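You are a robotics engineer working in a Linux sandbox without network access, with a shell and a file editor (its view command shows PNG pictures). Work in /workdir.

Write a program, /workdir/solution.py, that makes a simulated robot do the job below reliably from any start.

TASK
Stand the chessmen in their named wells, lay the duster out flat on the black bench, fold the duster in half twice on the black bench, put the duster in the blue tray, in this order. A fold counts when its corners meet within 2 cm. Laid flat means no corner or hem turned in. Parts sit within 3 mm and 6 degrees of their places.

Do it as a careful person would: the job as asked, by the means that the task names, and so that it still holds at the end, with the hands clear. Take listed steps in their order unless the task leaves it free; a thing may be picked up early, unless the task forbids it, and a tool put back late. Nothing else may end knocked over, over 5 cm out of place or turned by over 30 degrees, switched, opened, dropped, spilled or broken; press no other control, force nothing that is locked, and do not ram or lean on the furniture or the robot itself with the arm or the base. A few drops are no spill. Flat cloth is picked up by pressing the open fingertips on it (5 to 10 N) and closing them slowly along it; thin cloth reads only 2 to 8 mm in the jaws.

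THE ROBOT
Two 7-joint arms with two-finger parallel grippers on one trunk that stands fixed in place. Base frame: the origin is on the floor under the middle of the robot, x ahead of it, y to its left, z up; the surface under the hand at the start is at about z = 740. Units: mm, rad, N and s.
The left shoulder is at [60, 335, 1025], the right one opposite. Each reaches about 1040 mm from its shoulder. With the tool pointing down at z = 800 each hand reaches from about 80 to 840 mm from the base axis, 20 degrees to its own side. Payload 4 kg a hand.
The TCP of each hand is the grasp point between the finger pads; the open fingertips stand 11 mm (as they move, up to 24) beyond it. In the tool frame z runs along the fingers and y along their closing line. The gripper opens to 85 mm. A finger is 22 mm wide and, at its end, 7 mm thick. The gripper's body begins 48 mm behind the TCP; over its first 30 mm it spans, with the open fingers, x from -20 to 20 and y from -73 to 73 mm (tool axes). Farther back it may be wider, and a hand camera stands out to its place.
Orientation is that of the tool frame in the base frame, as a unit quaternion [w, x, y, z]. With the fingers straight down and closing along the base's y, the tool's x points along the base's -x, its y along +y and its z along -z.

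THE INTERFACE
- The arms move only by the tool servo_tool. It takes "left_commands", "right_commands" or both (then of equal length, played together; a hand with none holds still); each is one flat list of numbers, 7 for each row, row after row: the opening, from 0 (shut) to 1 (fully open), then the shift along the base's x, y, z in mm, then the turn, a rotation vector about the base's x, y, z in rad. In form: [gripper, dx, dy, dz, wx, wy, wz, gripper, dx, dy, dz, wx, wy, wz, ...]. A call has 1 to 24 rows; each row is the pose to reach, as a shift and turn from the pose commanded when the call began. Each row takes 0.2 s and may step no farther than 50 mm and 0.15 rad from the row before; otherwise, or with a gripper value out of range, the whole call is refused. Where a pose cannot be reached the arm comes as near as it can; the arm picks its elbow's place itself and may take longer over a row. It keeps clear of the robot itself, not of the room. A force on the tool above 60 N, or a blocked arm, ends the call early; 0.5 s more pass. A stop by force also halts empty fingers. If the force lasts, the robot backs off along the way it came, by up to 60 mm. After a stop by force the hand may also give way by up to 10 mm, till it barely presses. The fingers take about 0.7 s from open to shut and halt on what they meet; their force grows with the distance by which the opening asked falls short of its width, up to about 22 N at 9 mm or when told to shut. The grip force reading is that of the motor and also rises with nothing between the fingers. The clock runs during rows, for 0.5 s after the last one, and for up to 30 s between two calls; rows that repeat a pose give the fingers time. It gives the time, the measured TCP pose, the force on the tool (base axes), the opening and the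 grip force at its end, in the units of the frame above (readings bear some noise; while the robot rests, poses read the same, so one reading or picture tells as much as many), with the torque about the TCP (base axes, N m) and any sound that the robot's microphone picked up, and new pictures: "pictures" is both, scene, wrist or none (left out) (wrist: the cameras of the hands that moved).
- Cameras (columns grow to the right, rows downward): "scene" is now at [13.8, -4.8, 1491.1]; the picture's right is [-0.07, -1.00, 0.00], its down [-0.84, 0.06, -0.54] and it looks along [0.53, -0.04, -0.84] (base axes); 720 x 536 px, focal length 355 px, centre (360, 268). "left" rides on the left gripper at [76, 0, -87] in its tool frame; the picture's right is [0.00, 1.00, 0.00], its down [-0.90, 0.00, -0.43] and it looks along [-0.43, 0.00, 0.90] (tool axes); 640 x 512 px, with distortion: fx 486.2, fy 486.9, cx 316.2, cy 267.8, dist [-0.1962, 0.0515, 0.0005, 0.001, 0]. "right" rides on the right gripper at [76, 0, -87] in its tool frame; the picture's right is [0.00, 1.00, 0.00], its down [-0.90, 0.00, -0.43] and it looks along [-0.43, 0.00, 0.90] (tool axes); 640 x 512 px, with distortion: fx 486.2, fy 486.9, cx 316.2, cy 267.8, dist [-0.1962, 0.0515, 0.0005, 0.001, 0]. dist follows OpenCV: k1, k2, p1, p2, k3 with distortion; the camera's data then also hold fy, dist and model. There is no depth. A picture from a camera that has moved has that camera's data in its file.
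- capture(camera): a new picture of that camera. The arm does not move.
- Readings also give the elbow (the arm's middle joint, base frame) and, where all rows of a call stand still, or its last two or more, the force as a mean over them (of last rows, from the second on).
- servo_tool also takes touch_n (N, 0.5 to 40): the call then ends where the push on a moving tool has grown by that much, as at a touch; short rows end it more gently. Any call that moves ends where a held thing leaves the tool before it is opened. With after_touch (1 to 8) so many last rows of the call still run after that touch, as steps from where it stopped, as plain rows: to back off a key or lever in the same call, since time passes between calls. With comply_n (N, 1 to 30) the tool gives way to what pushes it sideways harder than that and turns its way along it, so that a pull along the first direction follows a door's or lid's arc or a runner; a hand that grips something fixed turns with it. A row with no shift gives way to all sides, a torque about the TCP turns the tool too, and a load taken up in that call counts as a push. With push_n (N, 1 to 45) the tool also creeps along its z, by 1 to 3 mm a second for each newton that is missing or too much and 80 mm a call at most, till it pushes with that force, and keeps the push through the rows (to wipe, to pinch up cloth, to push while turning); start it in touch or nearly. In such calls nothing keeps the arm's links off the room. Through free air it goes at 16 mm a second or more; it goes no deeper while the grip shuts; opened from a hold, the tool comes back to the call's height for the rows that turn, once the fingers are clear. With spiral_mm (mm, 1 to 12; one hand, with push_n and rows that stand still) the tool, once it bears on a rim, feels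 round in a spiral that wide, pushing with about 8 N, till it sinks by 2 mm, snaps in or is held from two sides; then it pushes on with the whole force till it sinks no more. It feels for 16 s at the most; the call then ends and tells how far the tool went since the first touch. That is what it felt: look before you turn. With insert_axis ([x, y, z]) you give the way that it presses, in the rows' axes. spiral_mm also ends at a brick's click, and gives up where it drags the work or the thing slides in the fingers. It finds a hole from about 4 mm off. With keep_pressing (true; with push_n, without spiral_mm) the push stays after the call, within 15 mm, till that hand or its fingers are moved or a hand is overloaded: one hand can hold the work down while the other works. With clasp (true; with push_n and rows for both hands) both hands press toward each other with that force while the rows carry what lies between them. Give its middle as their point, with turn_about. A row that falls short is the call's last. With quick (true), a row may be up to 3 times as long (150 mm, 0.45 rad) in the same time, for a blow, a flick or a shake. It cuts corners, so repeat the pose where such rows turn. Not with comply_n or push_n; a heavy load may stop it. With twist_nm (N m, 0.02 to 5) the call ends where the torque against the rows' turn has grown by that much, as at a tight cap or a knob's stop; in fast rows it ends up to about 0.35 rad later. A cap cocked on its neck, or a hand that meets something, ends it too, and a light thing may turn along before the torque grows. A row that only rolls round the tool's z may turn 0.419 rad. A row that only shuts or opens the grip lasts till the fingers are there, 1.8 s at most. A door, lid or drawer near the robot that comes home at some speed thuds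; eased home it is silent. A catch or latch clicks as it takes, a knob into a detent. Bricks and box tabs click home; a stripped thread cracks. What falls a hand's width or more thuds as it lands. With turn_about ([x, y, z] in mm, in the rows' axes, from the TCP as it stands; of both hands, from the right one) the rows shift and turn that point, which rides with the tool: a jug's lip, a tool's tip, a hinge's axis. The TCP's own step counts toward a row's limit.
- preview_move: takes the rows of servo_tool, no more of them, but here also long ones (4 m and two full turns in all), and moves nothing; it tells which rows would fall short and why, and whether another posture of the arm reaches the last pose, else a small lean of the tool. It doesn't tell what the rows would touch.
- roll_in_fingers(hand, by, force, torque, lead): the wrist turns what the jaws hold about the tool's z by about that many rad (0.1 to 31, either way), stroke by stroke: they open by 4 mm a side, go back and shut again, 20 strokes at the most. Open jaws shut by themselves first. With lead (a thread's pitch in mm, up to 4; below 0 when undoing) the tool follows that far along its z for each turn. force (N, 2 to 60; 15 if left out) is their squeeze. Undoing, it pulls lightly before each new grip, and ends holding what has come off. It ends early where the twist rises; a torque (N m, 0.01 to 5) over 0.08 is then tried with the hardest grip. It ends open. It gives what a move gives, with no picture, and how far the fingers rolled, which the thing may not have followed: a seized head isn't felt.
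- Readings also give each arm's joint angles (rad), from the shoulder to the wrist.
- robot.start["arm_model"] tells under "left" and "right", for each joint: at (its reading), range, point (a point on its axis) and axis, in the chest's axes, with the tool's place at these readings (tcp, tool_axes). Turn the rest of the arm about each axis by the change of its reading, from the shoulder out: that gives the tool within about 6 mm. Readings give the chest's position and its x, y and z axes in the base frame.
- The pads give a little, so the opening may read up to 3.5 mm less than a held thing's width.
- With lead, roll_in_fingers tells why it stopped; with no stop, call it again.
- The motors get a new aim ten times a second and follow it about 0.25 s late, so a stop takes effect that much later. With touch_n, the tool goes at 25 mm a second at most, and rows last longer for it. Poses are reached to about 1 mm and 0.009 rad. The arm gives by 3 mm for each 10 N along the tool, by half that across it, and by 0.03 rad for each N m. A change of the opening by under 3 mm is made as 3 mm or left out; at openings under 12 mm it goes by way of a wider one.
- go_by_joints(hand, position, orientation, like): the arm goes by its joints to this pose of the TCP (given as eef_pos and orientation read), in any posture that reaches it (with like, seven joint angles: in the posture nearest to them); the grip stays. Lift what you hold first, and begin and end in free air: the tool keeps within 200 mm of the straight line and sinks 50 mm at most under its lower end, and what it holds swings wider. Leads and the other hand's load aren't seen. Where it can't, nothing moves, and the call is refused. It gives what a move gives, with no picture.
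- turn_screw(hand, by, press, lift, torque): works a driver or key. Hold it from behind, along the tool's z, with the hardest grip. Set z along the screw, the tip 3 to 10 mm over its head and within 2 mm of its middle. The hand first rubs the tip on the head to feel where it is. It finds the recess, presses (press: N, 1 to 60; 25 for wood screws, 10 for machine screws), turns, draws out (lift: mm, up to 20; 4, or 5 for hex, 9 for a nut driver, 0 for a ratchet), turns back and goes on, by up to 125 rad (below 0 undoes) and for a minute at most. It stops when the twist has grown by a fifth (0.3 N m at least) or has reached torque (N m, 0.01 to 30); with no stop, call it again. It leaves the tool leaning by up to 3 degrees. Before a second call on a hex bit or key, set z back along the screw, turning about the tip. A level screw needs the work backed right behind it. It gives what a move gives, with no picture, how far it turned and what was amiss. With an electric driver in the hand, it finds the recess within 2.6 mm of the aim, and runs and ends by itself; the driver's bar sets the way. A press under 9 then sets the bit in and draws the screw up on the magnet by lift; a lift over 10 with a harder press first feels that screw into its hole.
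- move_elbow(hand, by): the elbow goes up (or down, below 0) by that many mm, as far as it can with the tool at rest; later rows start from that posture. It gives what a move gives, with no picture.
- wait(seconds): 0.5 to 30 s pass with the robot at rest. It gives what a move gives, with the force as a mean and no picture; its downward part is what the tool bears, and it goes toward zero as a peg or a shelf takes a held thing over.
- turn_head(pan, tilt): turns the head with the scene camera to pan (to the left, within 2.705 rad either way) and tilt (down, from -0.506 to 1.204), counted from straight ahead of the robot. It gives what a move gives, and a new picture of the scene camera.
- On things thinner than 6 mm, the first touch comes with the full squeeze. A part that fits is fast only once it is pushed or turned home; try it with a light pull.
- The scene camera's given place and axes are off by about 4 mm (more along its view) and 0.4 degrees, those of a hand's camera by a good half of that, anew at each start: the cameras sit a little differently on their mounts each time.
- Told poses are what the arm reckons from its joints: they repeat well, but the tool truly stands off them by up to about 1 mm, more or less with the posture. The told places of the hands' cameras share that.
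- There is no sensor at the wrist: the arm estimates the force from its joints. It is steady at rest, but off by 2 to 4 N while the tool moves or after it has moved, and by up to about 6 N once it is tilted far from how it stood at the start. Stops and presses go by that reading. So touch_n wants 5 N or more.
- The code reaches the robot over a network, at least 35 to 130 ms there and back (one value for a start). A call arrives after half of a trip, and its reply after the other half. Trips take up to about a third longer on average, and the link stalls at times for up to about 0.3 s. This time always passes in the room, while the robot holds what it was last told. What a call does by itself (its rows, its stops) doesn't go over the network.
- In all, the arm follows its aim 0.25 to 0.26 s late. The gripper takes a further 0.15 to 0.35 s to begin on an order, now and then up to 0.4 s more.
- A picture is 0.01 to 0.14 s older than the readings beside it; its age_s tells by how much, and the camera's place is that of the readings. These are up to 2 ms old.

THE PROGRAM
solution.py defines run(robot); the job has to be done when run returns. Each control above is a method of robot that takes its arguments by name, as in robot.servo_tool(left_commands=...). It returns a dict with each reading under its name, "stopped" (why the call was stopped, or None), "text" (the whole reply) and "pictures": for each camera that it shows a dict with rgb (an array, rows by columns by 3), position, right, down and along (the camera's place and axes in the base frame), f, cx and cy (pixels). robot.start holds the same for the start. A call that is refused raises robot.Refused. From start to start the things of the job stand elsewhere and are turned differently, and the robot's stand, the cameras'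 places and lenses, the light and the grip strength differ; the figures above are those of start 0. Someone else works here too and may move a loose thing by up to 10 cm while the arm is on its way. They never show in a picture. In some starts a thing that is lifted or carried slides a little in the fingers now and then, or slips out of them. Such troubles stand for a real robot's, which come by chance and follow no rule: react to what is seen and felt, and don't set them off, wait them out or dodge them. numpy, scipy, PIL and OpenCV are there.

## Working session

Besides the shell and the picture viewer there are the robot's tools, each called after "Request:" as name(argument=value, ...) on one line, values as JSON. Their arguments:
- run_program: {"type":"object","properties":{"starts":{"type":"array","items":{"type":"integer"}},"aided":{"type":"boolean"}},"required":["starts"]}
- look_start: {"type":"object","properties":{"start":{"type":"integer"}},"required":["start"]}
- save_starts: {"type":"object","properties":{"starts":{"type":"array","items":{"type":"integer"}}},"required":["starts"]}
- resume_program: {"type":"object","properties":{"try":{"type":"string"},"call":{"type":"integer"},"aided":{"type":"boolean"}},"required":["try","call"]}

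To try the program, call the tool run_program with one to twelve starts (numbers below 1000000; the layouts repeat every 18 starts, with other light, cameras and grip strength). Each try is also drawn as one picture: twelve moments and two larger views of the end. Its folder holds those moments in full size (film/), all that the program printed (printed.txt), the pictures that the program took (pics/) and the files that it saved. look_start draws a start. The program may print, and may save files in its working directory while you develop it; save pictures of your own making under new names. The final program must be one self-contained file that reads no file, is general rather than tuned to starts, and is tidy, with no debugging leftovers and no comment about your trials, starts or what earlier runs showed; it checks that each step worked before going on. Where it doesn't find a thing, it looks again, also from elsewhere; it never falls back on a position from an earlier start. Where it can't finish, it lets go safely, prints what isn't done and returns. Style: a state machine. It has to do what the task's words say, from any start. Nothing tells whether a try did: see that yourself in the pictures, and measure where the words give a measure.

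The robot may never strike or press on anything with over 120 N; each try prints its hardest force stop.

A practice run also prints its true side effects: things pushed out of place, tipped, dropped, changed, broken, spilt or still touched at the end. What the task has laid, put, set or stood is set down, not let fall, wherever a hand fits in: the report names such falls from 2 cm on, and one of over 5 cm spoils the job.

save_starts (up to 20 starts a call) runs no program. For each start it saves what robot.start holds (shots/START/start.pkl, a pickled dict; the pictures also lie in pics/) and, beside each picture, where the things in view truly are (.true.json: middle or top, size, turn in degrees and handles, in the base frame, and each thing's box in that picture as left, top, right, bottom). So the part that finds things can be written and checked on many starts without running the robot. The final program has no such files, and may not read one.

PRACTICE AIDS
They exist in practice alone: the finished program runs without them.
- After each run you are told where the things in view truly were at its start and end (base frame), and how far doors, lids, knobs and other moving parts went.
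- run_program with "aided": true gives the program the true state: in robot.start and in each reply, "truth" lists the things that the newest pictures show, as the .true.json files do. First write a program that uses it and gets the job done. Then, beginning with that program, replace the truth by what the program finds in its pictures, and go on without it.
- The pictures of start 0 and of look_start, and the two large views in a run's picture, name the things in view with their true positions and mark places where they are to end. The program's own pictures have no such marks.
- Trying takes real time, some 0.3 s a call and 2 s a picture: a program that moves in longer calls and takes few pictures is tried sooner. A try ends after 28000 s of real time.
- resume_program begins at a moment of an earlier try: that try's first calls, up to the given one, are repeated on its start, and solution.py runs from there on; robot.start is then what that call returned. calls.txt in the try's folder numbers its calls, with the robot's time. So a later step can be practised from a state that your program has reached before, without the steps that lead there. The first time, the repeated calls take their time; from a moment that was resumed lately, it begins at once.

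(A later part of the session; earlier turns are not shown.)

```bash
cd /workdir; sed -n 400,750p src/m_clothjob.py
```

```text
                    return stations
        raise Setback('there is no room to lay the duster down')

    def clear_place(self, coming_from):
        """A free place on the bench for the duster in a heap, with a free way to it."""
        places = Plan((self.front + 150, -300), (640, 160), 15.0).points.reshape(-1, 2)
        gaps = [plate.distance(places) for plate in (self.stand, self.tray) if plate]
        for man in self.loose_places():
            gaps.append(np.linalg.norm(places - man, axis=1) - 30)
            gaps.append(np.min([np.linalg.norm(coming_from + t * (places - coming_from) - man, axis=1)
                                for t in (0.25, 0.5, 0.75)], 0) + 60)
        costs = np.sum(np.exp(-np.array(gaps) / 50), 0) + np.linalg.norm(places - (480, -60), axis=1) / 2500
        return places[costs.argmin()]

    def put_down(self):
        """Lowers the duster onto a free place, if a hand holds it, and opens that hand."""
        holding = [arm for arm in self.body.arms if arm.grip == 0 and arm.opening > 0.9]
        for arm in self.body.arms:
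            if arm not in holding and arm.grip == 0:
                arm.set_grip(30)
        if not holding:
            return
        if len(holding) == 1:
            other = self.body.other(holding[0])
            self.travel(other, *self.stand_by(other))
        middle = np.mean([arm.fingertips for arm in holding], 0)
        goal = self.clear_place(middle[:2])
        high = max(middle[2], BENCH_Z + 260)
        shifts = [(middle[:2], high), (goal + (50, 0), high), (goal - (30, 0), BENCH_Z + 22)]
        self.glide({arm: [fingertip_pose(arm, at_height(arm.fingertips[:2] - middle[:2] + place, height),
                                         tool_frame(swing_and_yaw(arm.frame)[1]))
                          for place, height in shifts] for arm in holding})
        for arm in holding:
            arm.set_grip(30)


class Cloth(Handling):
    """States that lay out, fold and put away the duster."""

    def __init__(self, robot):
        super().__init__(robot)
        self.last_area = 0.0
        self.creases = []     # for each fold made so far, the side of the duster that its crease is on
        self.expected = None  # where the duster should be

    def find_duster(self):
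        """Looks where the duster and the things around it are, and chooses a place to lay it out."""
        self.heap = None
        if self.failures or self.loose_places():
            self.survey_bench()
        self.measure_tray(TRAY_STANCES[1:2])
        self.choose_lane()
        self.expected = middle_of(self.spot_duster())
        return self.examine

    def examine(self):
        """Scans the duster and decides on the next step. Ends the work if it lies folded in the tray."""
        shape, folds = self.examine_at(self.expected), len(self.creases)
        if shape.untidiness(folds) > 1:
            self.creases = []
            return self.move_duster if self.tray.distance(shape.centre) < 0 else self.spread
        if folds < 2:
            return (self.first_fold, self.second_fold)[folds]
        self.measure_tray(TRAY_STANCES[1:2])
        flog('  tray margin',self.tray.distance(shape.outline).max()) #DBG
        return None if self.tray.distance(shape.outline).max() < -4 else self.put_in_tray

    def laid(self, place):
        """Notes that a step went through, and goes on to look at its result."""
        self.expected, self.failures = place, 0
        return self.examine

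    def move_duster(self):
        """Lifts the duster by any place that the fingers can get at, and lays it on a free place."""
        shape, obstacles, options = self.shape, self.obstacles(), []
        depth = ndimage.distance_transform_edt(shape.mask)[::12, ::12]
        places = shape.plan.points[::12, ::12][depth > min(25, 0.7 * depth.max())]
        for place, arm in itertools.product(places, self.body.arms):
            cost = shape.height_at(place) / 15 + np.linalg.norm(place - shape.centre) / 30
            for way in heading(bearing(place - arm.shoulder[:2]) + np.arange(1, 5) * np.pi / 4).T:
                hold = Hold(arm, place, way, 56)
                gap = hand_clearance(*hold.pose(), hold.opening, obstacles)
                if gap > 9:
                    options.append((cost + 60 / gap + 3 * arm.strain(*hold.pose()), hold))
        for _, hold in sorted(options, key=lambda option: option[0] + self.whim()):
            carry, goal = Carry([hold]), self.clear_place(hold.place)
            stations = [(place, rise, 1, UPRIGHT) for place, rise in (
                (hold.place, 180), (hold.place, 350), (goal + (70, 0), 350), (goal + (40, 0), 190), (goal - (45, 0), 12))]
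            if self.arrange(carry, stations, [[(abs(angle), angle) for angle in (0, 0.8, -0.8)]]) < np.inf:
                self.pick_up(carry)
                self.glide(carry.ways(stations), 30)
                self.unpinch(carry, heading(np.pi))
                return self.laid(goal)
        raise Setback('the duster is out of reach')

    @staticmethod
    def hold_at(arm, spot, hem=None):
        """A pinch near a spot. Its pleat runs along the `hem` that the hands share, else into the cloth."""
        if hem is None:
            inset, opening = (40, 56) if spot.is_tip else (16, 46)
            return Hold(arm, spot.place + inset * spot.inward, spot.inward, opening)
        across = left_of(hem) * np.sign(left_of(hem) @ spot.inward)
        return Hold(arm, spot.place + 31 * across + 16 * spot.is_tip * hem, spot.inward, 44, hem)

    def pair_cost(self, a, b, corners):
        """Low for two spots, `b` counter-clockwise from `a`, that are likely to lie on one hem."""
        shape, length, along = self.shape, np.linalg.norm(b.place - a.place), unit(b.place - a.place)
        if length < 120:
            return np.inf
        cost = sum(min(spot.doubt, 3.5 + 0.3 * spot.doubt) for spot in (a, b))
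        if shape.joined(a, b):
            cost += (2 + 2 * (shape.area > 0.85 * SIDE ** 2)) * (2 - a.is_tip - b.is_tip) - length / 45
        elif a.is_tip and b.is_tip and not shape.joined(b, a):
            facing = min(a.inward @ along, -b.inward @ along)
            cost += 4 - min(length, SIDE) / 70 + 20 * max(facing - 0.8, 0) + 8 * (length > SIDE + 12)
        elif not (a.is_tip or b.is_tip) and any(shape.joined(a, c) and shape.joined(c, b) for c in corners):
            cost += 10 - length / 70
        else:
            return np.inf
        if shape.area > 0.7 * SIDE ** 2:
            as_before = abs(along @ self.lane.axes[:, 1]) > 0.7 and shape.area < self.last_area + 0.02 * SIDE ** 2
            cost += shape.folds_facing(along) / 40 + 6 * as_before
        return cost

    def laying(self, trail, length):
        """Stations that drag the hanging duster down onto the lane, or in over the bench's front edge."""
        lane = self.lane
        if trail > 0:
            end = max(SIDE / 2 + 18 - length, lane.front + 95)
            start = min(end + length + 145, lane.back)
            profile = [(start, length + 45), (start - 10, length - 10), (start - 110, length - 75),
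                       (end + 100, 45), (end - 12, 22), (end, 4)]
        else:
            edge = lane.front
            end = np.clip(edge + length + 25, SIDE / 2 - 62, max(650 - lane.centre[0], SIDE / 2 - 62))
            profile = [(edge - 35, length + 45), (edge - 35, 100), (edge + 30, 45), (end - 50, 28),
                       (end + 12, 22), (end, 4)]
        return [(lane.place((along, 0), BENCH_Z)[:2], rise, 1, UPRIGHT) for along, rise in profile]

    def plan_spread(self, spots, arms, trail=None):
        """Cost, carry and stations for hanging the duster by one or two spots and laying it out."""
        a, b = spots[0], spots[-1]
        hems = [a.hems[1], b.hems[0]] if self.shape.joined(a, b) else [None, None]
        holds = sorted(map(self.hold_at, arms, spots, hems), key=lambda hold: -hold.arm.side)
        carry, (forward, across) = Carry(holds), self.lane.axes.T
        if len(holds) > 1:
            carry.swing = wrap(bearing(across) - bearing(carry.bar(0)))
            ahead = -left_of(carry.bar(0))
            sides = [hold.body @ ahead for hold in holds]
            trail = np.sign(sum(sides) + 0.004 * (self.shape.centre - carry.middle) @ ahead)
            tips = {arm: spot.is_tip for arm, spot in zip(arms, spots)}
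            goals = [forward * (np.sign(side) if abs(side) > 0.3 else trail) - across * hold.arm.side * tips[hold.arm]
                     for hold, side in zip(holds, sides)]
            angles = [carry.swing if hems[0] is not None else wrap(bearing(goal) - hold.yaw)
                      for goal, hold in zip(goals, holds)]
        else:
            angles = [wrap(bearing(forward * trail) - holds[0].yaw)]
        turns = [[(2 * abs(angle) * (1 - share), angle * share) for share in (1, 0.75, 0.5, 0.25)] for angle in angles]
        by_corners = len(spots) > 1 and all(spot.is_tip and spot.doubt < 6 for spot in spots)
        length = 255 if by_corners else 310 if len(spots) > 1 else 350
        rising = carry.rising(self.lane.place((120 if trail > 0 else -100, 0), BENCH_Z)[:2], length + 70)
        laying = self.laying(trail, length)
        return self.arrange(carry, rising + laying, turns) + 0.8 * (trail > 0), carry, rising, laying

    def best_spread(self):
        tips, best = self.shape.tips()[:7], (np.inf,)
        corners = [tip for tip in tips if tip.doubt < 4]
        options = [(14 + min(tip.doubt, 3.5 + 0.3 * tip.doubt) + 15 * max(self.shape.area / SIDE ** 2 - 0.45, 0) - 1.5 * trail,
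                    [tip], [arm], trail) for tip in tips[:4] for arm in self.body.arms for trail in (-1, 1)]
        for a, b in itertools.permutations(tips + self.shape.hems(), 2):
            cost = self.pair_cost(a, b, corners)
            options += [(cost, [a, b], arms, None) for arms in (self.body.arms, self.body.arms[::-1])
                        if cost < np.inf and arms[0].side * unit(a.place - b.place) @ self.lane.axes[:, 1] > -0.45]
        options = [(cost + self.whim(), *option) for cost, *option in options]
        for count, (cost, *option) in enumerate(sorted(options, key=lambda option: option[0])):
            if cost + 1 >= best[0]:
                break
            if count > 60 and len(option[0]) > 1 and not all(spot.is_tip for spot in option[0]) and count % 5:
                continue
            extra, *plan = self.plan_spread(*option)
            if cost + extra < best[0]:
                best = (cost + extra, *plan)
                self.note=''.join('c' if p.is_tip else 'h' for p in option[0])+('-' if plan[2][0][0][0]<plan[2][-1][0][0] else '+'); self.note=self.note.upper() if self.shape.joined(option[0][0],option[0][-1]) else self.note; said=(cost,extra,self.note,*[(p.place.round().tolist(),round(p.doubt,1)) for p in option[0]]) #DBG
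        if best[0] < np.inf: flog(' spread',*said) #DBG
        return best[1:]

    def spread(self):
        """Hangs the duster by the best spots that show, and drags it out over the lane."""
        plan, self.last_area = self.best_spread(), self.shape.area
        if not plan:
            return self.move_duster
        carry, rising, laying = plan
        self.pick_up(carry)
        self.glide(carry.ways(rising), 40)
        self.check_grip(carry)
        if len(carry.holds) > 1:
            self.stretch(carry, 300)
            self.glide(carry.ways(rising[-1:]))
        self.shake(carry)
        forward = unit(laying[-1][0] - laying[0][0])
        self.glide(carry.ways(self.fit_in(carry, laying, forward)), 28)
        self.unpinch(carry, forward)
        self.note+=f'{carry.width:.0f}' #DBG
        return self.laid(self.lane.centre)

    def crowding(self, middle, travel, half):
        """High if a cloth of these half sizes, lying here, would be near the stand, the tray or the edge."""
        points = Plate(*middle, bearing(travel)).place(edge_model(np.array(half), 0)[0], BENCH_Z)
        gaps = [self.tray.distance(points).min(), self.stand.distance(points).min(), points[:, 0].min() - self.front]
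        return 8 * np.sum(np.exp(-np.array(gaps) / 14))

    def plan_hanging(self, holds, length, end, travel, lean, floor=0.0):
        """Cost, carry and stations for hanging the duster by a crease and laying it down behind the hands."""
        carry, axis = Carry(holds), at_height(lean * left_of(travel), 0)
        carry.swing = wrap(bearing(left_of(travel)) - bearing(holds[0].pleat), np.pi)
        top, layers = length + 30 + 6 * floor, 4 if self.creases else 2
        profile = [(length + 64, top - floor, 0), (length + 32, length - 10 + 3 * floor, 0.1),
                   (length - 38, length - 62 + floor, 0.5), (28, 26 + layers, 0.9), (0, 7 + layers, 1)]
        laying = [(end - back * travel, floor + rise, 1, share * axis) for back, rise, share in profile]
        over = carry.middle - 50 * (floor > 0) * travel
        rising = [(carry.middle, 70, 0, UPRIGHT), (over, top, 0, UPRIGHT)]
        rising += [(over + gone * (laying[0][0] - over), top, gone, UPRIGHT) for gone in (0.5, 1)]
        leaving = [(end + ahead * travel, floor + rise, 1, axis)
                   for ahead, rise in (((25, 22), (40, 55)) if floor else ((32, 14), (46, 50)))]
        cost = self.arrange(carry, rising + laying + leaving, [[(0, carry.swing)]] * 2)
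        if cost < np.inf:
            twist = max(abs(frame[2, 0]) for hold in holds for _, frame in carry.poses(hold, laying))
            cost += 0.5 * abs(carry.swing) + 2 * (0.5 - lean) + 14 * max(twist - 0.3, 0)
        return cost, carry, rising, laying, leaving

    def best_hanging(self, options):
        """The way of travel and the plan that cost least; an option is a cost and plan_hanging's arguments."""
        best = (np.inf,)
        for extra, *option in sorted(options, key=lambda option: option[0]):
            if extra + 0.5 < best[0]:
                cost, *plan = self.plan_hanging(*option)
                cost += extra + self.whim()
                if cost < best[0]:
                    best = (cost, option[3], *plan)
                    said=(cost,extra,len(option[0]),option[2],round(np.degrees(bearing(option[3]))),option[4],round(np.degrees(plan[0].swing))) #DBG
        if best[0] == np.inf:
            raise Setback('the hands cannot take the duster where it lies')
        flog(' hang',*said) #DBG
        return best[1:]

    def hang_and_lay(self, carry, rising, laying, leaving, opening):
        """Lifts the held crease, lays the duster down behind it, and slips the fingers off forward."""
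        self.glide(carry.ways(rising), 25)
        SNAP(self,'hang') #DBG
        self.check_grip(carry)
        self.glide(carry.ways(laying), 20)
        for arm in carry.arms:
            arm.grip = opening
        self.body.servo({arm: [[opening / FULL_OPENING, 0, 0, 0, 0, 0, 0]] * 2 for arm in carry.arms})
        self.glide(carry.ways(leaving), 14)
        self.glide(carry.ways([(leaving[-1][0], 170, 1, UPRIGHT)]), 40)

    def fold_options(self, holds, ways, half, length):
        """Options for laying the folded duster, of these half sizes, on or near the lane."""
        options = []
        for (extra, angle), shift, lean in itertools.product(ways, [(0, 0), (40, 0), (0, 50), (40, 50)], (0.5, 0.3, 0.1)):
            goal, travel = self.lane.centre + shift, heading(np.radians(angle))
            extra += self.crowding(goal, travel, half) + self.crowding(goal - 65 * travel, travel, half) / 2
            extra += np.linalg.norm(goal - (500, -20)) / 150
            options.append((extra, holds, length, goal + (length - SIDE / 4) * travel, travel, lean))
        return options

    def side_middles(self):
        corners = self.shape.corners()
        return (corners + np.roll(corners, -1, 0)) / 2

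    def first_fold(self):
        """Pinches the middles of two opposite hems, lifts them, and lays the two halves down together."""
        middles, options = self.side_middles(), []
        ways = [(0, -90), (0, 90), (0.5, -105), (0.5, 75), (0.5, -75), (0.5, 105)]
        for ends in zip(middles, np.roll(middles, 2, 0)):
            if unit(ends[0] - ends[1])[1] > -0.3:
                holds = [Hold(arm, end + 17 * unit(other - end), unit(other - end), 44)
                         for arm, end, other in zip(self.body.arms, ends, ends[::-1])]
                options += self.fold_options(holds, ways, (SIDE / 4, SIDE / 2), 123)
        travel, carry, rising, laying, leaving = self.best_hanging(options)
        self.pick_up(carry)
        self.hang_and_lay(carry, rising, laying, leaving, 16)
        self.creases = [travel]
        return self.laid(laying[-1][0] - 50 * travel)

    def second_fold(self):
        """A pinch at the open hems would take the upper layer only. So one hand pinches the first crease
        and lifts till both layers rise in a ridge, and the other hand takes that ridge by its far end."""
        middles = self.side_middles()
        k = np.argmax(middles @ self.creases[0])
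        along, width = unit(middles[k - 2] - middles[k]), np.linalg.norm(middles[k - 2] - middles[k])
        arm = self.left if along[1] < 0 else self.right
        lifting = Hold(arm, middles[k] + 8 * along, along, 50)
        catching = Hold(self.body.other(arm), middles[k - 2] - 14 * along, -along, 76)
        holds = sorted((lifting, catching), key=lambda hold: -hold.arm.side)
        ways = [(0, 0), (0.5, -15), (0.5, 15), (2, 180), (2.5, 165)]
        travel, carry, rising, laying, leaving = self.best_hanging(self.fold_options(holds, ways, (SIDE / 4, SIDE / 4), 122))
        stances = [catching.leaning(at_height(lifting.place + ahead * along + aside * left_of(along), BENCH_Z + 155), 0.1)
                   for ahead, aside in ((184, -25), (184, 25), (146, 25), (146, -25))]
        self.hover([lifting, catching], [lifting.pose(110), stances[0]])
        self.take_up([lifting])
        self.glide({arm: [lifting.leaning(at_height(lifting.place, BENCH_Z + 100), 0.3)]}, 10)
        span = self.catch_ridge(catching, arm.fingertips + 30 * UP, stances, width + 5)
        self.glide({hold.arm: [hold.leaning(at_height(lifting.place + ahead * along, BENCH_Z + 105), 0)]
                    for hold, ahead in ((lifting, 0), (catching, span - 6))}, 12)
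        self.stretch(carry, span + 4)
        self.hang_and_lay(carry, rising[1:], laying, leaving, 24)
        self.creases = [self.creases[0], travel]
        return self.laid(laying[-1][0] - 50 * travel)

    def catch_ridge(self, hold, apex, stances, longest):
        """Straddles the end of the ridge just under its crest and grips it; tells how far from the apex."""
        arm, across = hold.arm, at_height(left_of(hold.body), 0)
        end = self.look_from(arm, stances).crest(apex, -hold.body, longest)
        dump_views(f'ridge{_N[0]:02d}.pkl',*self.last_views,apex=apex,along=-hold.body) #DBG
        aside = (end - apex) @ across
        end -= np.clip(aside, -16, 16) * across
        way = unit(end - apex)
        crest, down = end - 12 * way, unit(-UP + way[2] * way)
        flog('  crest',end-apex,'aside',aside) #DBG
        self.glide({arm: [hold.leaning(crest + depth * down, 0.3) for depth in (-25, 18)]}, 20)
        arm.set_grip(14, 3)
        arm.set_grip(0)
        SNAP(self,'caught') #DBG
        if arm.opening < 1.4:
            raise Setback('the ridge could not be gripped')
        return np.linalg.norm(crest - apex) - 3

    def put_in_tray(self):
        """Scoops up the second crease, by both ends if both hands reach the tray, and lays the duster in."""
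        corners, options = self.shape.corners(), []
        sides = np.roll(corners, -1, 0) - corners
        k = np.argmin([left_of(unit(side)) @ self.creases[1] for side in sides])
        along, middle = unit(sides[k]), corners[k] + sides[k] / 2 + 7 * left_of(unit(sides[k]))
        inward, half = left_of(along), max(np.linalg.norm(sides[k]) / 2 - 15, 57) * np.sign(along[1])
        to_hems = -22 * np.sign(along @ self.creases[0])
        square = self.tray.yaw + np.pi / 2 * round((bearing(-inward) - self.tray.yaw) / (np.pi / 2))
        for extra, arms, offsets in ((0, self.body.arms, (half, -half)), (5, [self.right], [to_hems]), (7, [self.left], [to_hems])):
            holds = [Hold(arm, middle + offset * along, inward, 34, along, step=4) for arm, offset in zip(arms, offsets)]
            for slant, lean, aside in itertools.product((0, -0.12), (0.5, 0.3, 0.1), (0, 12)):
                travel = heading(square + slant)
                end = self.tray.centre + (0, aside) + 51 * travel - np.mean(offsets) * left_of(-travel)
                options.append((extra + 4 * abs(slant) + aside / 30, holds, 124, end, travel, lean, TRAY_FLOOR - BENCH_Z))
        travel, carry, rising, laying, leaving = self.best_hanging(options)
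        self.pick_up(carry)
        self.hang_and_lay(carry, rising, laying, leaving, 24)
        self.creases[1] = travel
        return self.laid(self.tray.centre)
```

```bash
cd /workdir; cat src/h_duster.py src/z_job.py dev/dbg.py dev/e_full.py
```

```text
# ---------------------------------------------------------------- the duster's shape

SIDE = 290.0
CLOTH_Z = BENCH_Z + 1.0


def fit_line(points):
    """A point on the best line, its direction (first point to last) and the points' scatter."""
    middle = points.mean(0)
    direction = np.linalg.svd(points - middle, full_matrices=False)[2][0]
    direction *= np.sign(direction @ (points[-1] - points[0])) or 1
    return middle, direction, np.std((points - middle) @ left_of(direction))


def crossing(a, along_a, b, along_b):
    slant = left_of(along_a) @ along_b
    return b + along_b * (left_of(along_a) @ (a - b)) / (slant if abs(slant) > 0.05 else 0.05)


class Spot:
    """A place on the duster's outline: a corner or a piece of hem, unless `doubt` is high."""

    def __init__(self, index, place, hems, marks, scales):
        self.index, self.place, self.hems, self.marks = index, place, hems, np.array(marks)
        self.inward = unit(left_of(hems[1] - hems[0]))
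        self.is_tip = hems[0] @ hems[1] > -0.9
        self.doubt = float(np.sum(np.log1p((self.marks / scales) ** 2)) + self.is_tip * 10 * max(abs(marks[0]) - 0.3, 0))


def weave(view, yellow):
    """The cloth's fine texture, free of shading and of even contrast."""
    inside = ndimage.binary_erosion(yellow).astype(np.float32)
    shade = np.log(view.rgb[..., :2].mean(2, dtype=np.float32) + 10) * inside

    def smoothed(sigma):
        return cv2.GaussianBlur(shade, (0, 0), sigma) / (cv2.GaussianBlur(inside, (0, 0), sigma) + 1e-4)

    texture = (smoothed(0.8) - smoothed(2.8)) * inside
    return texture / np.sqrt(cv2.GaussianBlur(texture ** 2, (0, 0), 3.5) + 1e-5)


class Stereo:
    """Several views of the duster; `hidden` marks for each what the fingers cover."""

    def __init__(self, views, hidden):
        self.views, self.masks = views, [yellow_mask(view) for view in views]
        self.layers = [np.dstack([weave(view, mask), signed_distance(mask | covered | ~view.valid),
                                  view.valid & ~covered]).astype(np.float32)
                       for view, mask, covered in zip(views, self.masks, hidden)]

    def compare(self, points):
        """For each point: how well the views agree on the weave there, how many pixels it lies
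        outside the duster in any of them, and how many of them show it."""
        texture, outside, known = np.moveaxis(
            [view.sample(layer, points) for view, layer in zip(self.views, self.layers)], -1, 0)
        count, outside = known.sum(0), outside.max(0)
        agreement = (texture.sum(0) ** 2 - (texture ** 2).sum(0)) / np.maximum(count * (count - 1), 6)
        return agreement * ((outside <= 0) & (count > 1.5)), outside, count

    def crest(self, apex, along, longest):
        """The far end of the ridge that slopes down from `apex`, about in the direction `along`."""
        droops, sides = np.meshgrid(np.arange(0.05, 0.85, 0.0125), np.arange(-0.35, 0.35, 0.008), indexing='ij')
        ways = at_height(np.cos(droops)[..., None] * (along + sides[..., None] * left_of(along)), -np.sin(droops))
        agreement = self.compare(apex + np.arange(75, 125.0)[:, None, None, None] * ways)[0].mean(0)
        agreement = ndimage.gaussian_filter(agreement, (1, 2.5))
        if agreement.max() < 0.2:
            raise Setback('the duster rose in no ridge')
        peaks = (agreement == ndimage.maximum_filter(agreement, 5)) & (agreement > 0.7 * agreement.max())
        line = apex + np.arange(110, longest)[:, None] * ways[tuple(np.argwhere(peaks)[0])]
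        flog('  crest agreement',agreement.max(),agreement[peaks]) #DBG
        return line[max(np.cumprod(self.compare(line - 3 * UP)[1] < 2).sum() - 1, 0)]


class Shape:
    """The duster on the bench, from several views: its outline and its height everywhere."""

    def __init__(self, stereo, around):
        places = np.concatenate([view.on_plane(np.argwhere(mask)[::20, ::-1], CLOTH_Z)[:, :2]
                                 for view, mask in zip(stereo.views, stereo.masks)])
        places = places[np.abs(places - around).max(1) < 330]
        if len(places) < 100:
            raise Setback('the duster is not to be seen')
        self.plan = plan = Plan(np.round(places.min(0)) - 25, np.round(places.max(0)) + 25, 1.0)
        levels = np.cumsum(np.linspace(1.2, 2.6, 42)) - 5.2
        matches, inside = [], np.zeros(plan.shape, bool)
        for level in levels:
            match, outside, count = stereo.compare(at_height(plan.points, CLOTH_Z + level))
            weight = cv2.GaussianBlur(np.float32((outside <= 0) & (count > 1.5)), (0, 0), 3.5) + 0.15
            match = (cv2.GaussianBlur(match, (0, 0), 3.5) + 0.4 * cv2.GaussianBlur(match, (0, 0), 9)) / weight
            matches.append(np.where(outside < 1.5, match, -1))
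            inside |= (outside <= 0) & (count > 0.5 + (level > 2)) & (level > -1)
        found = blobs(inside, 2000)
        if not found:
            raise Setback('the duster is not to be seen')
        self.mask = np.zeros(plan.shape, bool)
        self.mask[found[0][:, 1], found[0][:, 0]] = True
        self.mask = ndimage.binary_fill_holes(self.mask)
        self.area, self.centre = float(self.mask.sum()), plan.places(found[0].mean(0))
        self.outline = self._outline()
        self.height = self._height(np.array(matches), levels)
        chords = np.roll(self.outline, -6, 0) - np.roll(self.outline, 6, 0)
        bearings = np.arctan2(chords[:, 1], chords[:, 0])
        self.bend = wrap(np.roll(bearings, -6) - np.roll(bearings, 6))
        self.inward = heading(bearings + np.pi / 2).T
        self.rim = np.median([self.height_at(self.outline + depth * self.inward) for depth in (4, 8, 12)], 0)

    def _height(self, matches, levels):
        """The best matching level in each cell, counted from where the cloth lies lowest."""
        best = np.clip(matches.argmax(0), 1, len(levels) - 2)
        before, top, after = (np.take_along_axis(matches, best[None] + k, 0)[0] for k in (-1, 0, 1))
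        between = np.clip(0.5 * (before - after) / np.minimum(before + after - 2 * top, -1e-6), -0.5, 0.5)
        height = cv2.medianBlur(np.interp(best + between, np.arange(len(levels)), levels).astype(np.float32), 5)
        core = ndimage.binary_erosion(self.mask, iterations=3)
        height = height[tuple(ndimage.distance_transform_edt(~core, return_distances=False, return_indices=True))]
        low = height[core & (height < 2.0)]
        self.floor = float(np.percentile(low, 35)) if len(low) > 1500 else 0.0
        return height - self.floor

    def _outline(self):
        """The outline, counter-clockwise, a point to the millimetre."""
        contours, _ = cv2.findContours(self.mask.astype(np.uint8), cv2.RETR_EXTERNAL, cv2.CHAIN_APPROX_NONE)
        points = ndimage.gaussian_filter1d(self.plan.places(max(contours, key=len)[:, 0]), 1.0, 0, mode='wrap')
        if cv2.contourArea(points.astype(np.float32), True) < 0:
            points = points[::-1]
        loop = np.concatenate([points, points[:1]])
        marks = np.append(0, np.cumsum(np.linalg.norm(np.diff(loop, axis=0), axis=1)))
        return np.stack([np.interp(np.arange(0, marks[-1] - 0.5), marks, c) for c in loop.T], 1)

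    def stretch(self, first, last):
        return self.outline[np.arange(first, last) % len(self.outline)]

    def covers(self, points):
        return self.plan.value(self.mask, points) > 0.5

    def height_at(self, points):
        return self.plan.value(self.height, points)

    @property
    def surface(self):
        sparse = self.mask[::6, ::6]
        return at_height(self.plan.points[::6, ::6][sparse], CLOTH_Z + self.height[::6, ::6][sparse])

    def corners(self):
        """The corners of the four-sided figure that fits the outline, counter-clockwise."""
        corners = cv2.boxPoints(cv2.minAreaRect(self.outline.astype(np.float32))).astype(float)
        if cv2.contourArea(corners.astype(np.float32), True) < 0:
            corners = corners[::-1]
        for reach in (30, 14, 8):
            lines = []
            for a, b in zip(corners, np.roll(corners, -1, 0)):
                along = unit(b - a)
                run, off = (self.outline - a) @ along / np.linalg.norm(b - a), (self.outline - a) @ left_of(along)
                near = (np.abs(run - 0.5) < 0.42) & (np.abs(off) < reach)
                lines.append(fit_line(self.outline[near])[:2] if near.sum() > 30 else (a, along))
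            corners = np.array([crossing(*lines[k - 1], *lines[k]) for k in range(4)])
        return corners

    def untidiness(self, folds):
        """Under one if the duster lies flat, or neatly folded in half so many times: its outline
        is then a full rectangle of the right size, and nothing stands up."""
        corners = self.corners()
        sides = np.roll(corners, -1, 0) - corners
        lengths = np.linalg.norm(sides, axis=1)
        beyond = np.max([(self.outline - a) @ -left_of(unit(side)) for a, side in zip(corners, sides)], 0)
        missing = max(np.linalg.norm(self.outline - corner, axis=1).min() for corner in corners)
        skew = np.abs(np.sum(sides * np.roll(sides, 1, 0), 1) / (lengths * np.roll(lengths, 1))).max()
        wanted = (SIDE + 3) / np.array([(1, 1, 1, 1), (2, 2, 1, 1), (2, 2, 2, 2)][folds])
        marks = [np.abs(np.sort(lengths) - wanted).max() / (13, 11, 12)[folds], np.abs(beyond).max() / (9, 10, 12)[folds],
                 missing / (8, 12, 14)[folds], skew / (0.1, 0.12, 0.18)[folds],
                 np.percentile(self.height[self.mask], 99.5) / (12, 24, 36)[folds]]
        flog('  untidy',folds,np.round(marks,2).tolist(),lengths) #DBG
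        return max(marks)

    def has_moved(self, view, hidden):
        """Whether a new view shows the duster elsewhere."""
        cells, heights = self.plan.points[self.mask], self.height[self.mask]
        points = np.concatenate([at_height(cells, CLOTH_Z + share * heights) for share in (0, 0.5, 1)])
        pixels = np.round(view.project(points)).astype(int)
        pixels = pixels[((pixels >= 0) & (pixels < view.valid.shape[::-1])).all(1)]
        expected = np.zeros(view.valid.shape, bool)
        expected[pixels[:, 1], pixels[:, 0]] = True
        expected, yellow, clear = grow(expected, 3), yellow_mask(view), view.valid & ~grow(hidden, 14)
        wrong = (expected & ~grow(yellow, 16)) | (yellow & ~grow(expected, 12))
        flog('  moved?',np.sum(wrong & clear)/max(np.sum(expected & clear),1),np.sum(expected & clear)) #DBG
        return np.sum(wrong & clear) > 0.08 * np.sum(expected & clear) + 1500

    def tips(self):
        before = self.outline - np.roll(self.outline, 14, 0)
        after = np.roll(self.outline, -14, 0) - self.outline
        bend = wrap(np.arctan2(*after.T[::-1]) - np.arctan2(*before.T[::-1]))
        peaks = (bend == ndimage.maximum_filter1d(bend, 25, mode='wrap')) & (bend > 0.6)
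        return sorted((self._tip(k) for k in np.flatnonzero(peaks)), key=lambda tip: tip.doubt)

    def _tip(self, k):
        sides = self.stretch(k - 30, k - 3)[::-1], self.stretch(k + 4, k + 31)
        (a, along_a, scatter_a), (b, along_b, scatter_b) = map(fit_line, sides)
        angle = np.arccos(np.clip(along_a @ along_b, -1, 1))
        rounding = np.linalg.norm(self.stretch(k - 4, k + 5) - crossing(a, along_a, b, along_b), axis=1).min()
        steps = Plan((4, 4), (36, 36), 2).points.reshape(-1, 2)
        heights = self.height_at(self.outline[k] + steps[steps.sum(1) < 52] @ [along_a, along_b])
        marks = [angle - np.pi / 2, max(rounding - 1.5, 0), max(scatter_a, scatter_b),
                 max(np.median(heights), 0), np.subtract(*np.percentile(heights, [90, 10]))]
        return Spot(k, self.outline[k], (along_a, along_b), marks, [0.22, 1.6, 0.6, 2.5, 4.0])

    def hems(self):
        """Spots along the outline where it runs straight and low."""
        spots, steps = [], Plan((-18, 4), (19, 44), 2).points.reshape(-1, 2)
        for k in range(0, len(self.outline), 10):
            _, along, scatter = fit_line(self.stretch(k - 16, k + 17))
            heights = self.height_at(self.outline[k] + steps @ [along, left_of(along)])
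            marks = [scatter, max(np.median(heights), 0), np.subtract(*np.percentile(heights, [90, 10]))]
            if scatter < 1.0 and self.rim[k] < 6:
                spots.append(Spot(k, self.outline[k], (-along, along), marks, [0.6, 2.5, 5.0]))
        return spots

    def joined(self, a, b):
        """Whether one smooth, low hem runs counter-clockwise from spot `a` to spot `b`."""
        length = (b.index - a.index) % len(self.outline)
        between = (a.index + np.arange(16 * a.is_tip, length - 16 * b.is_tip)) % len(self.outline)
        return 40 < length < SIDE + 20 and np.abs(self.bend[between]).max() < 0.3 and np.median(self.rim[between]) < 3.2

    def folds_facing(self, way):
        """How many millimetres of the outline are folds that face this way or the opposite one."""
        return np.sum(np.clip((self.rim - 2) / 3, 0, 1) * (self.inward @ way) ** 4)


# ---------------------------------------------------------------- the whole job

PATIENCE = 7  # setbacks in a row after which a part of the job is given up
MISREADINGS = (ValueError, IndexError, np.linalg.LinAlgError, cv2.error)


class Job(Chess, Cloth):
    """The state machine. A state is a method that returns the next state, or None at the end of its part."""

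    def __init__(self, robot):
        super().__init__(robot)
        self.clearings = 0

    def prepare(self):
        """Finds the bench's edge and the things on it, and measures the tray."""
        self.park()
        self.front = find_front_edge(self.body.aim_head((480, -100, BENCH_Z)))
        self.survey_bench()
        self.calibrate_on_tray()

    def clear_stand(self):
        """Takes the duster out of the way if it lies against the stand or keeps a chessman from being taken."""
        found = self.survey_bench()
        if self.heap is None or self.failures > 1:
            self.heap = None
            shape = self.examine_at(middle_of(self.spot_duster()))
            near = [np.linalg.norm(shape.outline - place, axis=1).min() < 60 for place in self.loose_places()]
            hinders = self.failures > 3 and (any(near) or len(self.men) < len(WELLS))
            flog('clear?',found and self.stand.distance(shape.outline).min(),near) #DBG
            if self.clearings < 3 and (not found or self.stand.distance(shape.outline).min() < 12 or hinders):
                self.move_duster()
                self.clearings += 1
                return self.clear_stand
            self.heap = shape.surface
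            self.park(self.right)
        return self.look_closer(found)

    def recover(self):
        """Sets down whatever the hands hold and raises them."""
        if self.held and self.left.opening < 4:
            self.held = None
        try:
            if self.held:
                self.put_aside()
            self.put_down()
        except Setback as setback:
            print(f'Letting go on the spot: {setback}.')
            self.let_go()
        for arm in self.body.arms:
            if arm.position[2] < BENCH_Z + 170:
                arm.shift((BENCH_Z + 175 - arm.position[2]) * UP, step=25)
            arm.straighten()

    def let_go(self):
        """Lowers each shut hand till it touches, and opens it."""
        for arm in self.body.arms:
            if arm.grip == 0 and arm.opening > 0.9:
                arm.shift((BENCH_Z + 5 - arm.fingertips[2]) * UP, step=5, touch_n=7)
                arm.set_grip(arm.opening + 20)
        self.held = None

    def work(self, first, most_states):
        """Runs the states from `first` on, and again after each setback. Tells whether they came to their end."""
        state, self.failures = first, 0
        for _ in range(most_states):
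            try:
                flog('STATE',state.__name__,'t',self.body.readings['t'],'rt',_time.time()-_T0) #DBG
                state = state()
            except (Setback, *MISREADINGS) as setback:
                print(f'Setback in {state.__name__}: {setback}.')
                setback_log(self,setback) #DBG
                state, self.failures = first, self.failures + 1
                with contextlib.suppress(Setback):
                    self.recover()
            if state is None or self.failures > PATIENCE:
                break
        with contextlib.suppress(Setback):
            self.recover()
        return state is None

    def run(self):
        chess_done = duster_done = False
        if self.work(self.prepare, 10):
            self.work(self.clear_stand, 150)
            duster_done = self.work(self.find_duster, 90)
            chess_done = self.work(self.survey, 50)
        with contextlib.suppress(Setback):
            self.park()
        if not chess_done:
            print(f'Not done: only {len(self.seated)} of the {len(WELLS)} chessmen are seen to stand in their wells.')
        if not duster_done:
            print('Not done: the duster does not lie in the tray, laid flat and folded twice.')
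        if chess_done and duster_done:
            print('Done.')


def run(robot):
    Job(robot).run()

# ---- DEV ONLY
import time as _time, json as _json
_T0=_time.time()
def log(*a):
    print(*[np.round(v,1).tolist() if isinstance(v,np.ndarray) else (round(float(v),2) if isinstance(v,(float,np.floating)) else v) for v in a],flush=True)
def brief(arm,tag=''):
    r=arm.body.readings; log(tag,'t',r['t'],arm.name[0],arm.position,'F',arm.reading('contact_force'),'o',arm.opening,'g',arm.reading('grip_force'),(r['stopped'] or '')[:40],'rt',round(_time.time()-_T0))
def truth(body,name='duster',cam='scene'):
    if cam: body.look(cam)
    out=[t for t in body.readings.get('truth',[]) if t['name']==name]
    if name=='duster':
        if not out: return None
        t=out[0]; log('duster',np.array(t['own_corners']).astype(int).tolist(),'open',t['lies_open'],'top',t['top_z'],'t',body.readings['t'],'rt',round(_time.time()-_T0)); return np.array(t['own_corners'],float)
    return out
def loadpic(path):
    path=path[:-4] if path.endswith('.png') else path
    d=_json.load(open(path+'.json')); d['rgb']=cv2.imread(path+'.png')[:,:,::-1].copy(); return d
def crop(path,size=90,out=450):
    v=View(loadpic(path)); bl=blobs(yellow_mask(v))
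    if not bl: return cv2.resize(v.rgb,(out,out))
    c=((bl[0].min(0)+bl[0].max(0))/2).astype(int); size=max(size,int(np.ptp(bl[0],axis=0).max()/2+10))
    im=cv2.copyMakeBorder(v.rgb,500,500,500,500,cv2.BORDER_CONSTANT)[c[1]+500-size:c[1]+500+size,c[0]+500-size:c[0]+500+size]
    im=cv2.resize(im,(out,out),interpolation=cv2.INTER_CUBIC); p=path.split('/'); cv2.putText(im,p[-3][-7:]+' '+p[-1][:5],(3,14),0,.5,(0,255,0),1); return im
def sheet(ims,cols=4,out='pics/m.png'):
    ims=list(ims)
    while len(ims)%cols: ims.append(ims[0]*0)
    cv2.imwrite(out,np.vstack([np.hstack(ims[i:i+cols]) for i in range(0,len(ims),cols)])[:,:,::-1])
import pickle as _pickle
_LOG=[]; _N=[0]
def flog(*a):
    if not _LOG: _LOG.append(open('log.txt','w'))
    print(*[np.round(v,1).tolist() if isinstance(v,np.ndarray) else (round(float(v),2) if isinstance(v,(float,np.floating)) else v) for v in a],file=_LOG[0],flush=True)
def true_duster(body):
    t=[t for t in body.readings.get('truth') or [] if t['name']=='duster']
    return t[0] if t else None
_TR=[]
def trace(body,control,arguments):
    if not _TR: _TR.append(open('trace.txt','w')); _TR.append(0)
    _TR[1]+=1; r=body.readings; f=lambda k,n=0:' '.join(f'{v:.{n}f}' for v in np.atleast_1d(r.get(k,0)))
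    print(_TR[1],f"{r['t']:.1f}",control[:7],*[f'{k}={v}' for k,v in arguments.items() if 'comm' not in k and np.isscalar(v)],*[f"|{a[0]} {f(a+'_eef_pos',1)} F {f(a+'_contact_force',1)} o {f(a+'_opening',1)} q {f(a+'_joint angles',1)}" for a in ('left','right')],(r.get('stopped') or '')[:70],file=_TR[0],flush=True)
def draw_shape(shape,views,C=None,marks=(),half=220):
    p=Plan(shape.centre-half,shape.centre+half+.5,1.); H=shape.plan.value(shape.height,p.points); M=shape.covers(p.points)
    v=views[0]; im=v.sample(v.rgb,at_height(p.points,CLOTH_Z+ndimage.gaussian_filter(H,3)*M)).astype(np.uint8)
    col=cv2.applyColorMap(np.clip(np.sqrt((np.maximum(H,-1)+1)/45)*255,0,255).astype(np.uint8),cv2.COLORMAP_TURBO)[...,::-1]*M[...,None]
    out=[]
    for k,im in enumerate((im,col)):
        im=im[::-1,::-1].astype(np.uint8).copy(); Q=lambda q:tuple(int(v) for v in np.array(im.shape[1::-1])-1-np.round(p.pixels(q)))
        if C is not None:
            for c in C: cv2.circle(im,Q(c),5,(0,255,0) if c[2]<745 else (255,255,255),1)
        if k:
            for t in shape.tips()[:6]: cv2.putText(im,f'{t.doubt:.0f}',Q(t.place-14*t.inward-[5,-5]),0,.55,(255,255,255),2)
        else: cv2.putText(im,f'c {shape.centre[0]:.0f},{shape.centre[1]:.0f} a{shape.area/SIDE**2:.2f}',(4,2*half-6),0,.5,(255,255,255),1)
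        out.append(im[:2*half,:2*half])
    return np.vstack(out)
def dump(job,centre):
    views,hidden=job.last_views
    t=true_duster(job.body); C=np.array(t['own_corners']) if t else None; s=job.shape
    flog('scan',_N[0],'area',s.area/SIDE**2,'floor',s.floor,'true',t and t['lies_open'],C,'t',job.body.readings['t'],'rt',_time.time()-_T0)
    for tip in s.tips()[:6]: flog('   tip',tip.place,tip.doubt,np.round(tip.marks,2).tolist(),'true' if C is not None and np.linalg.norm(C-at_height(tip.place,741),axis=1).min()<7 else '')
    cv2.imwrite(f'scan{_N[0]:02d}.png',draw_shape(s,views,C)[:,:,::-1])
    _pickle.dump(dict(centre=centre,truth=t,views=[dict(jpg=cv2.imencode('.jpg',v.rgb,[1,97])[1],valid=np.packbits(v.valid),hidden=np.packbits(h),f=v.f,centre=v.centre,position=v.position,axes=v.axes) for v,h in zip(views,hidden)]),open(f'scan{_N[0]:02d}.pkl','wb')); _N[0]+=1
def load_scan(path):
    d=_pickle.load(open(path,'rb')); views=[]; hidden=[]
    for q in d['views']:
        v=View.__new__(View); v.rgb=cv2.imdecode(q['jpg'],1); sh=v.rgb.shape[:2]; un=lambda a:np.unpackbits(a)[:sh[0]*sh[1]].reshape(sh)>0
        v.valid=un(q['valid']); v.f,v.centre,v.position,v.axes=q['f'],q['centre'],q['position'],q['axes']; views.append(v); hidden.append(un(q['hidden']))
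    return views,hidden,d['centre'],d['truth']
def SNAP(job,txt): pass
def dump_views(name,views,hidden,**more):
    _pickle.dump(dict(centre=more,truth=None,views=[dict(jpg=cv2.imencode('.jpg',v.rgb,[1,97])[1],valid=np.packbits(v.valid),hidden=np.packbits(h),f=v.f,centre=v.centre,position=v.position,axes=v.axes) for v,h in zip(views,hidden)]),open(name,'wb'))
def setback_log(job,e):
    import traceback
    flog('SETBACK',repr(e),'t',job.body.readings['t'],'call',_TR and _TR[1])
    if not isinstance(e,Setback): flog(traceback.format_exc()); raise SystemExit(traceback.format_exc()[-700:])
    for t in job.body.readings.get('truth') or []:
        if t['name'].startswith('red') and t.get('tilt'): flog('   true',t)
def run_pics(run,cam='left'):
    """call number -> picture path"""
    import glob,re
    calls=[int(l.split()[0]) for l in open(f'runs/{run}/trace.txt') if f'camera={cam}' in l]
    files=[f for f in sorted(glob.glob(f'runs/{run}/pics/*_{cam}.png'),key=lambda f:int(f.split('/')[-1].split('_')[0])) if '/000_' not in f]
    return dict(zip(calls,files))
def run_view(run,call,cam='left',err=None):
    """view, and an arm stand-in, from a finished run"""
    import types
    pic=loadpic(run_pics(run,cam)[call]); v=View(pic,err)
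    l=[l for l in open(f'runs/{run}/trace.txt') if l.split()[0]==str(call)][0].split('|')[1 if cam=='left' else 2].split()
    C=np.array([[0,1,0],[-.902,0,-.431],[-.431,0,.902]]).T
    arm=types.SimpleNamespace(position=np.array(l[1:4],float),opening=float(l[l.index('o')+1]),frame=Rotation.from_matrix(v.told[1]@C.T).as_matrix())
    return v,arm
def overlay(red,man,size=300,gain=1.):
    v=red.view; px=v.project(man.place(man.rim(v))); c=((px.min(0)+px.max(0))/2).astype(int); s=int(np.ptp(px,axis=0).max()/2+15)
    im=np.clip(v.rgb*gain,0,255).astype(np.uint8); im[~red.clear]//=2
    cut=lambda a:cv2.resize(cv2.copyMakeBorder(a,400,400,400,400,0)[c[1]+400-s:c[1]+400+s,c[0]+400-s:c[0]+400+s],(size,size),interpolation=cv2.INTER_CUBIC)
    im=cut(im); m=cut(red.distance)<0; im[m^ndimage.binary_erosion(m)]=(0,160,255)
    for p in (px-c+s+.5)*size/2/s: cv2.circle(im,tuple(int(x) for x in p),1,(0,255,0),-1)
    return im
def hold_log(job,man,seen,deep):
    arm=job.left; T=[t for t in job.body.readings.get('truth') or [] if t['name']=='red '+man.kind.name.lower()]
    t=min(T,key=lambda t:np.linalg.norm(t['centre']-man.middle)) if T else None
    flog('  in hand',_TR[1],man.kind.name,(seen.position-man.position)@arm.frame,seen.misfit,seen.swelling,'deep',(deep.position-man.position)@arm.frame,deep.misfit,'o',arm.opening,'TRUE',*(((t['centre']-arm.position)@arm.frame,(t['centre']-seen.middle)@arm.frame,t['tilt']) if t else ()))
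import builtins as _b
def print(*a,**k):
    if not k and a and str(a[0]).startswith(('Setback in','Letting')): return flog(*a) if a[0].startswith('Let') else None
    _b.print(*a,**k)
def run(robot):
    job=Job(robot); job.run()
    log('t',job.body.readings['t'],'rt',_time.time()-_T0)
```

```bash
cd /workdir; grep -nE "STATE (first_fold|second_fold|put_in_tray)|hang|crest|pinched|stretched|SETBACK|short|untidy [12]|^scan [0-9]" runs/050_start9/log.txt | awk '/STATE (first|second|put)/{p=12} p>0{print; p--}' | cut -c1-230 | head -90
```

```text
263:STATE first_fold t 552.7 rt 870.11
264: hang 1.49 0.26 2 [478.0, 45.5] 90 0.5 0
267:  pinched left [621.4, -5.0] 44 1.9
268:  pinched right [360.6, -6.8] 44 1.9
271:scan 7 area 0.52 floor -0.62 true 0.51 [[327.0, -78.0, 742.0], [331.0, -77.0, 741.0], [625.0, -79.0, 741.0], [625.0, -78.0, 743.0]] t 602.8 rt 945.45
276:  untidy 1 [0.43, 0.22, 0.21, 0.23, 0.18] [145.0, 295.9, 147.5, 297.7]
277:STATE second_fold t 602.8 rt 945.53
278: hang 2.52 0.19 2 [527.5, -5.0] 0 0.3 -1
280:  pinched left [475.1, 58.0] 50 2.2
281:  crest agreement 0.2 [0.20000000298023224, 0.20000000298023224, 0.20000000298023224, 0.20000000298023224, 0.20000000298023224]
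282:  crest [-18.1, -130.2, -73.1] aside 36.1
283:  stretched 140.12 2.45 2.2 1.9
286:scan 8 area 0.29 floor 0.0 true 0.29 [[383.0, -36.0, 742.0], [385.0, -44.0, 741.0], [420.0, -83.0, 741.0], [443.0, -86.0, 741.0]] t 664.9 rt 1127.48
292:  untidy 2 [3.28, 2.58, 2.98, 1.36, 0.53] [170.9, 141.5, 140.7, 185.9]
296:  pinched left [449.7, -51.3] 56 3.7
300:scan 9 area 0.26 floor 0.0 true 0.27 [[301.0, 58.0, 741.0], [314.0, 70.0, 741.0], [295.0, 18.0, 749.0], [433.0, -63.0, 741.0]] t 711.3 rt 1262.88
308:scan 10 area 0.26 floor 0.0 true 0.27 [[301.0, 58.0, 741.0], [314.0, 70.0, 741.0], [295.0, 18.0, 749.0], [433.0, -63.0, 741.0]] t 718.4 rt 1274.53
319:  pinched left [340.5, 46.8] 56 2.2
418:STATE first_fold t 1095.5 rt 2312.1
419: hang 1.37 0.26 2 [478.0, 45.5] 90 0.5 -1
422:  pinched left [616.8, -13.0] 44 1.9
423:  pinched right [358.8, -16.4] 44 1.9
426:scan 18 area 0.52 floor 0.77 true 0.52 [[640.0, -48.0, 741.0], [350.0, -77.0, 749.0], [341.0, -77.0, 741.0], [636.0, -52.0, 741.0]] t 1135.9 rt 2399.23
431:  untidy 1 [0.69, 1.1, 1.22, 0.32, 0.64] [146.8, 300.6, 145.2, 295.7]
436:  pinched left [618.1, -17.7] 44 1.9
437:  pinched right [361.1, -45.8] 44 2.2
438:  stretched 264.4 3.4 1.9 2.2
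442:scan 19 area 0.65 floor 1.04 true 0.64 [[643.0, 144.0, 741.0], [630.0, -147.0, 746.0], [562.0, -152.0, 745.0], [379.0, 25.0, 741.0]] t 1194.1 rt 2539.89
453:  pinched left [625.7, 113.6] 44 2.2
454:  pinched right [411.5, 9.0] 44 1.9
483:STATE first_fold t 1310.2 rt 2771.96
484: hang 1.62 0.26 2 [478.0, 45.5] 90 0.5 -1
487:  pinched left [625.1, 6.0] 44 1.9
488:  pinched right [364.9, 1.9] 44 1.9
491:scan 22 area 0.52 floor 0.36 true 0.51 [[328.0, -79.0, 744.0], [624.0, -81.0, 741.0], [626.0, -79.0, 748.0], [332.0, -75.0, 744.0]] t 1356.4 rt 2857.05
496:  untidy 1 [0.52, 1.05, 1.2, 0.24, 0.52] [144.0, 298.7, 147.3, 296.0]
501:  pinched left [610.1, -46.5] 44 1.9
502:  pinched right [345.9, -46.4] 44 0.7
503:  pinched right [350.1, -42.1] 51 1.9
504:  stretched 273.11 5.95 1.9 1.9
508:scan 23 area 1.03 floor 0.53 true 1.0 [[341.0, -142.0, 741.0], [345.0, 150.0, 745.0], [640.0, 151.0, 745.0], [633.0, -143.0, 742.0]] t 1432.8 rt 3018.53
514:STATE first_fold t 1432.8 rt 3018.58
515: hang 1.58 0.26 2 [478.0, 45.5] 90 0.5 0
517:  pinched left [618.4, 5.3] 44 1.9
518:  pinched right [358.5, 4.8] 44 1.9
521:scan 24 area 0.53 floor 0.8 true 0.53 [[329.0, -79.0, 741.0], [334.0, -79.0, 741.0], [630.0, -78.0, 741.0], [624.0, -81.0, 747.0]] t 1478.2 rt 3091.3
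526:  untidy 1 [0.69, 0.44, 0.56, 0.44, 0.17] [147.1, 300.6, 146.7, 295.9]
527:STATE second_fold t 1478.2 rt 3091.35
528: hang 2.5 0.19 2 [527.5, -5.0] 0 0.3 -1
531:  pinched left [477.8, 59.1] 50 2.2
532:  crest agreement 0.44 [0.4000000059604645]
533:  crest [-12.0, -127.6, -67.5] aside 31.3
534:  stretched 133.87 2.53 2.2 3.7
537:scan 25 area 0.27 floor 0.0 true 0.28 [[387.0, -56.0, 741.0], [414.0, -82.0, 742.0], [421.0, -92.0, 747.0], [434.0, -94.0, 741.0]] t 1547.8 rt 3257.93
543:  untidy 2 [0.92, 1.69, 1.76, 0.61, 0.73] [157.6, 157.5, 149.9, 145.6]
547:  pinched left [422.8, -32.0] 56 3.7
551:scan 26 area 0.26 floor 0.0 true 0.27 [[291.0, -15.0, 746.0], [310.0, -49.0, 741.0], [344.0, -7.0, 740.0], [488.0, -68.0, 741.0]] t 1592.8 rt 3368.05
559:scan 27 area 0.27 floor 0.0 true 0.27 [[291.0, -15.0, 746.0], [310.0, -49.0, 741.0], [344.0, -7.0, 740.0], [488.0, -68.0, 741.0]] t 1600.2 rt 3376.66
570:  pinched left [342.1, -19.7] 56 4.8
653:STATE first_fold t 1867.4 rt 3933.68
654: hang 1.3 0.26 2 [478.0, 45.5] 90 0.5 -1
656:  pinched left [616.7, -13.0] 44 1.9
657:  pinched right [358.9, -19.5] 44 2.2
660:scan 34 area 0.52 floor -0.57 true 0.53 [[626.0, -79.0, 741.0], [619.0, -81.0, 748.0], [329.0, -79.0, 741.0], [336.0, -77.0, 741.0]] t 1924.0 rt 4021.46
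665:  untidy 1 [0.46, 0.28, 0.33, 0.13, 0.39] [295.5, 147.2, 298.1, 144.7]
666:STATE second_fold t 1924.0 rt 4021.54
667: hang 2.52 0.19 2 [527.5, -5.0] 0 0.3 1
669:  pinched left [479.2, 57.6] 50 2.2
670:  crest agreement 0.45 [0.4000000059604645, 0.4000000059604645, 0.30000001192092896, 0.30000001192092896, 0.4000000059604645]
671:  crest [-21.1, -136.5, -61.8] aside 35.8
672:  stretched 141.11 0.7 2.2 3.0
675:scan 35 area 0.26 floor 0.0 true 0.26 [[423.0, -85.0, 742.0], [435.0, -89.0, 741.0], [402.0, -59.0, 751.0], [412.0, -76.0, 741.0]] t 1978.0 rt 4145.59
681:  untidy 2 [0.64, 0.91, 0.96, 0.57, 0.79] [154.2, 139.0, 148.4, 146.0]
685:STATE put_in_tray t 2000.0 rt 4160.93
686: hang 4.32 0.0 2 [540.3, -330.6] 0 0.1 -2
689:  pinched left [539.2, 63.3] 34 3.0
690:  pinched right [543.5, -55.0] 34 3.3
693:scan 36 area 0.26 floor 0.0 true 0.28 [[437.0, -419.0, 745.0], [457.0, -421.0, 745.0], [411.0, -402.0, 747.0], [432.0, -410.0, 745.0]] t 2043.2 rt 4249.29
699:  untidy 2 [1.19, 1.55, 1.49, 0.84, 0.64] [157.3, 160.7, 146.7, 135.0]
702:  pinched right [494.0, -338.0] 56 9.6
705:scan 37 area 0.32 floor -0.23 true 0.33 [[474.0, 0.0, 740.0], [545.0, -103.0, 741.0], [376.0, -104.0, 741.0], [480.0, -2.0, 740.0]] t 2079.5 rt 4328.87
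716:  pinched left [527.5, 9.5] 56 3.3
717:  pinched right [393.3, -65.7] 56 3.3
718:  stretched 143.9 4.34 3.0 3.3
722:scan 38 area 0.28 floor 0.0 true 0.27 [[529.0, 82.0, 741.0], [543.0, 45.0, 741.0], [663.0, -111.0, 741.0], [588.0, 40.0, 741.0]] t 2132.1 rt 4497.85
847:STATE first_fold t 2518.7 rt 5634.72
848: hang 1.3 0.26 2 [478.0, 45.5] 90 0.5 0
852:  pinched left [581.0, -9.4] 44 1.9
853:  pinched right [325.8, -7.6] 44 1.9
856:scan 48 area 0.52 floor 0.74 true 0.52 [[330.0, -80.0, 741.0], [623.0, -76.0, 743.0], [628.0, -78.0, 742.0], [332.0, -81.0, 741.0]] t 2569.7 rt 5765.47
```

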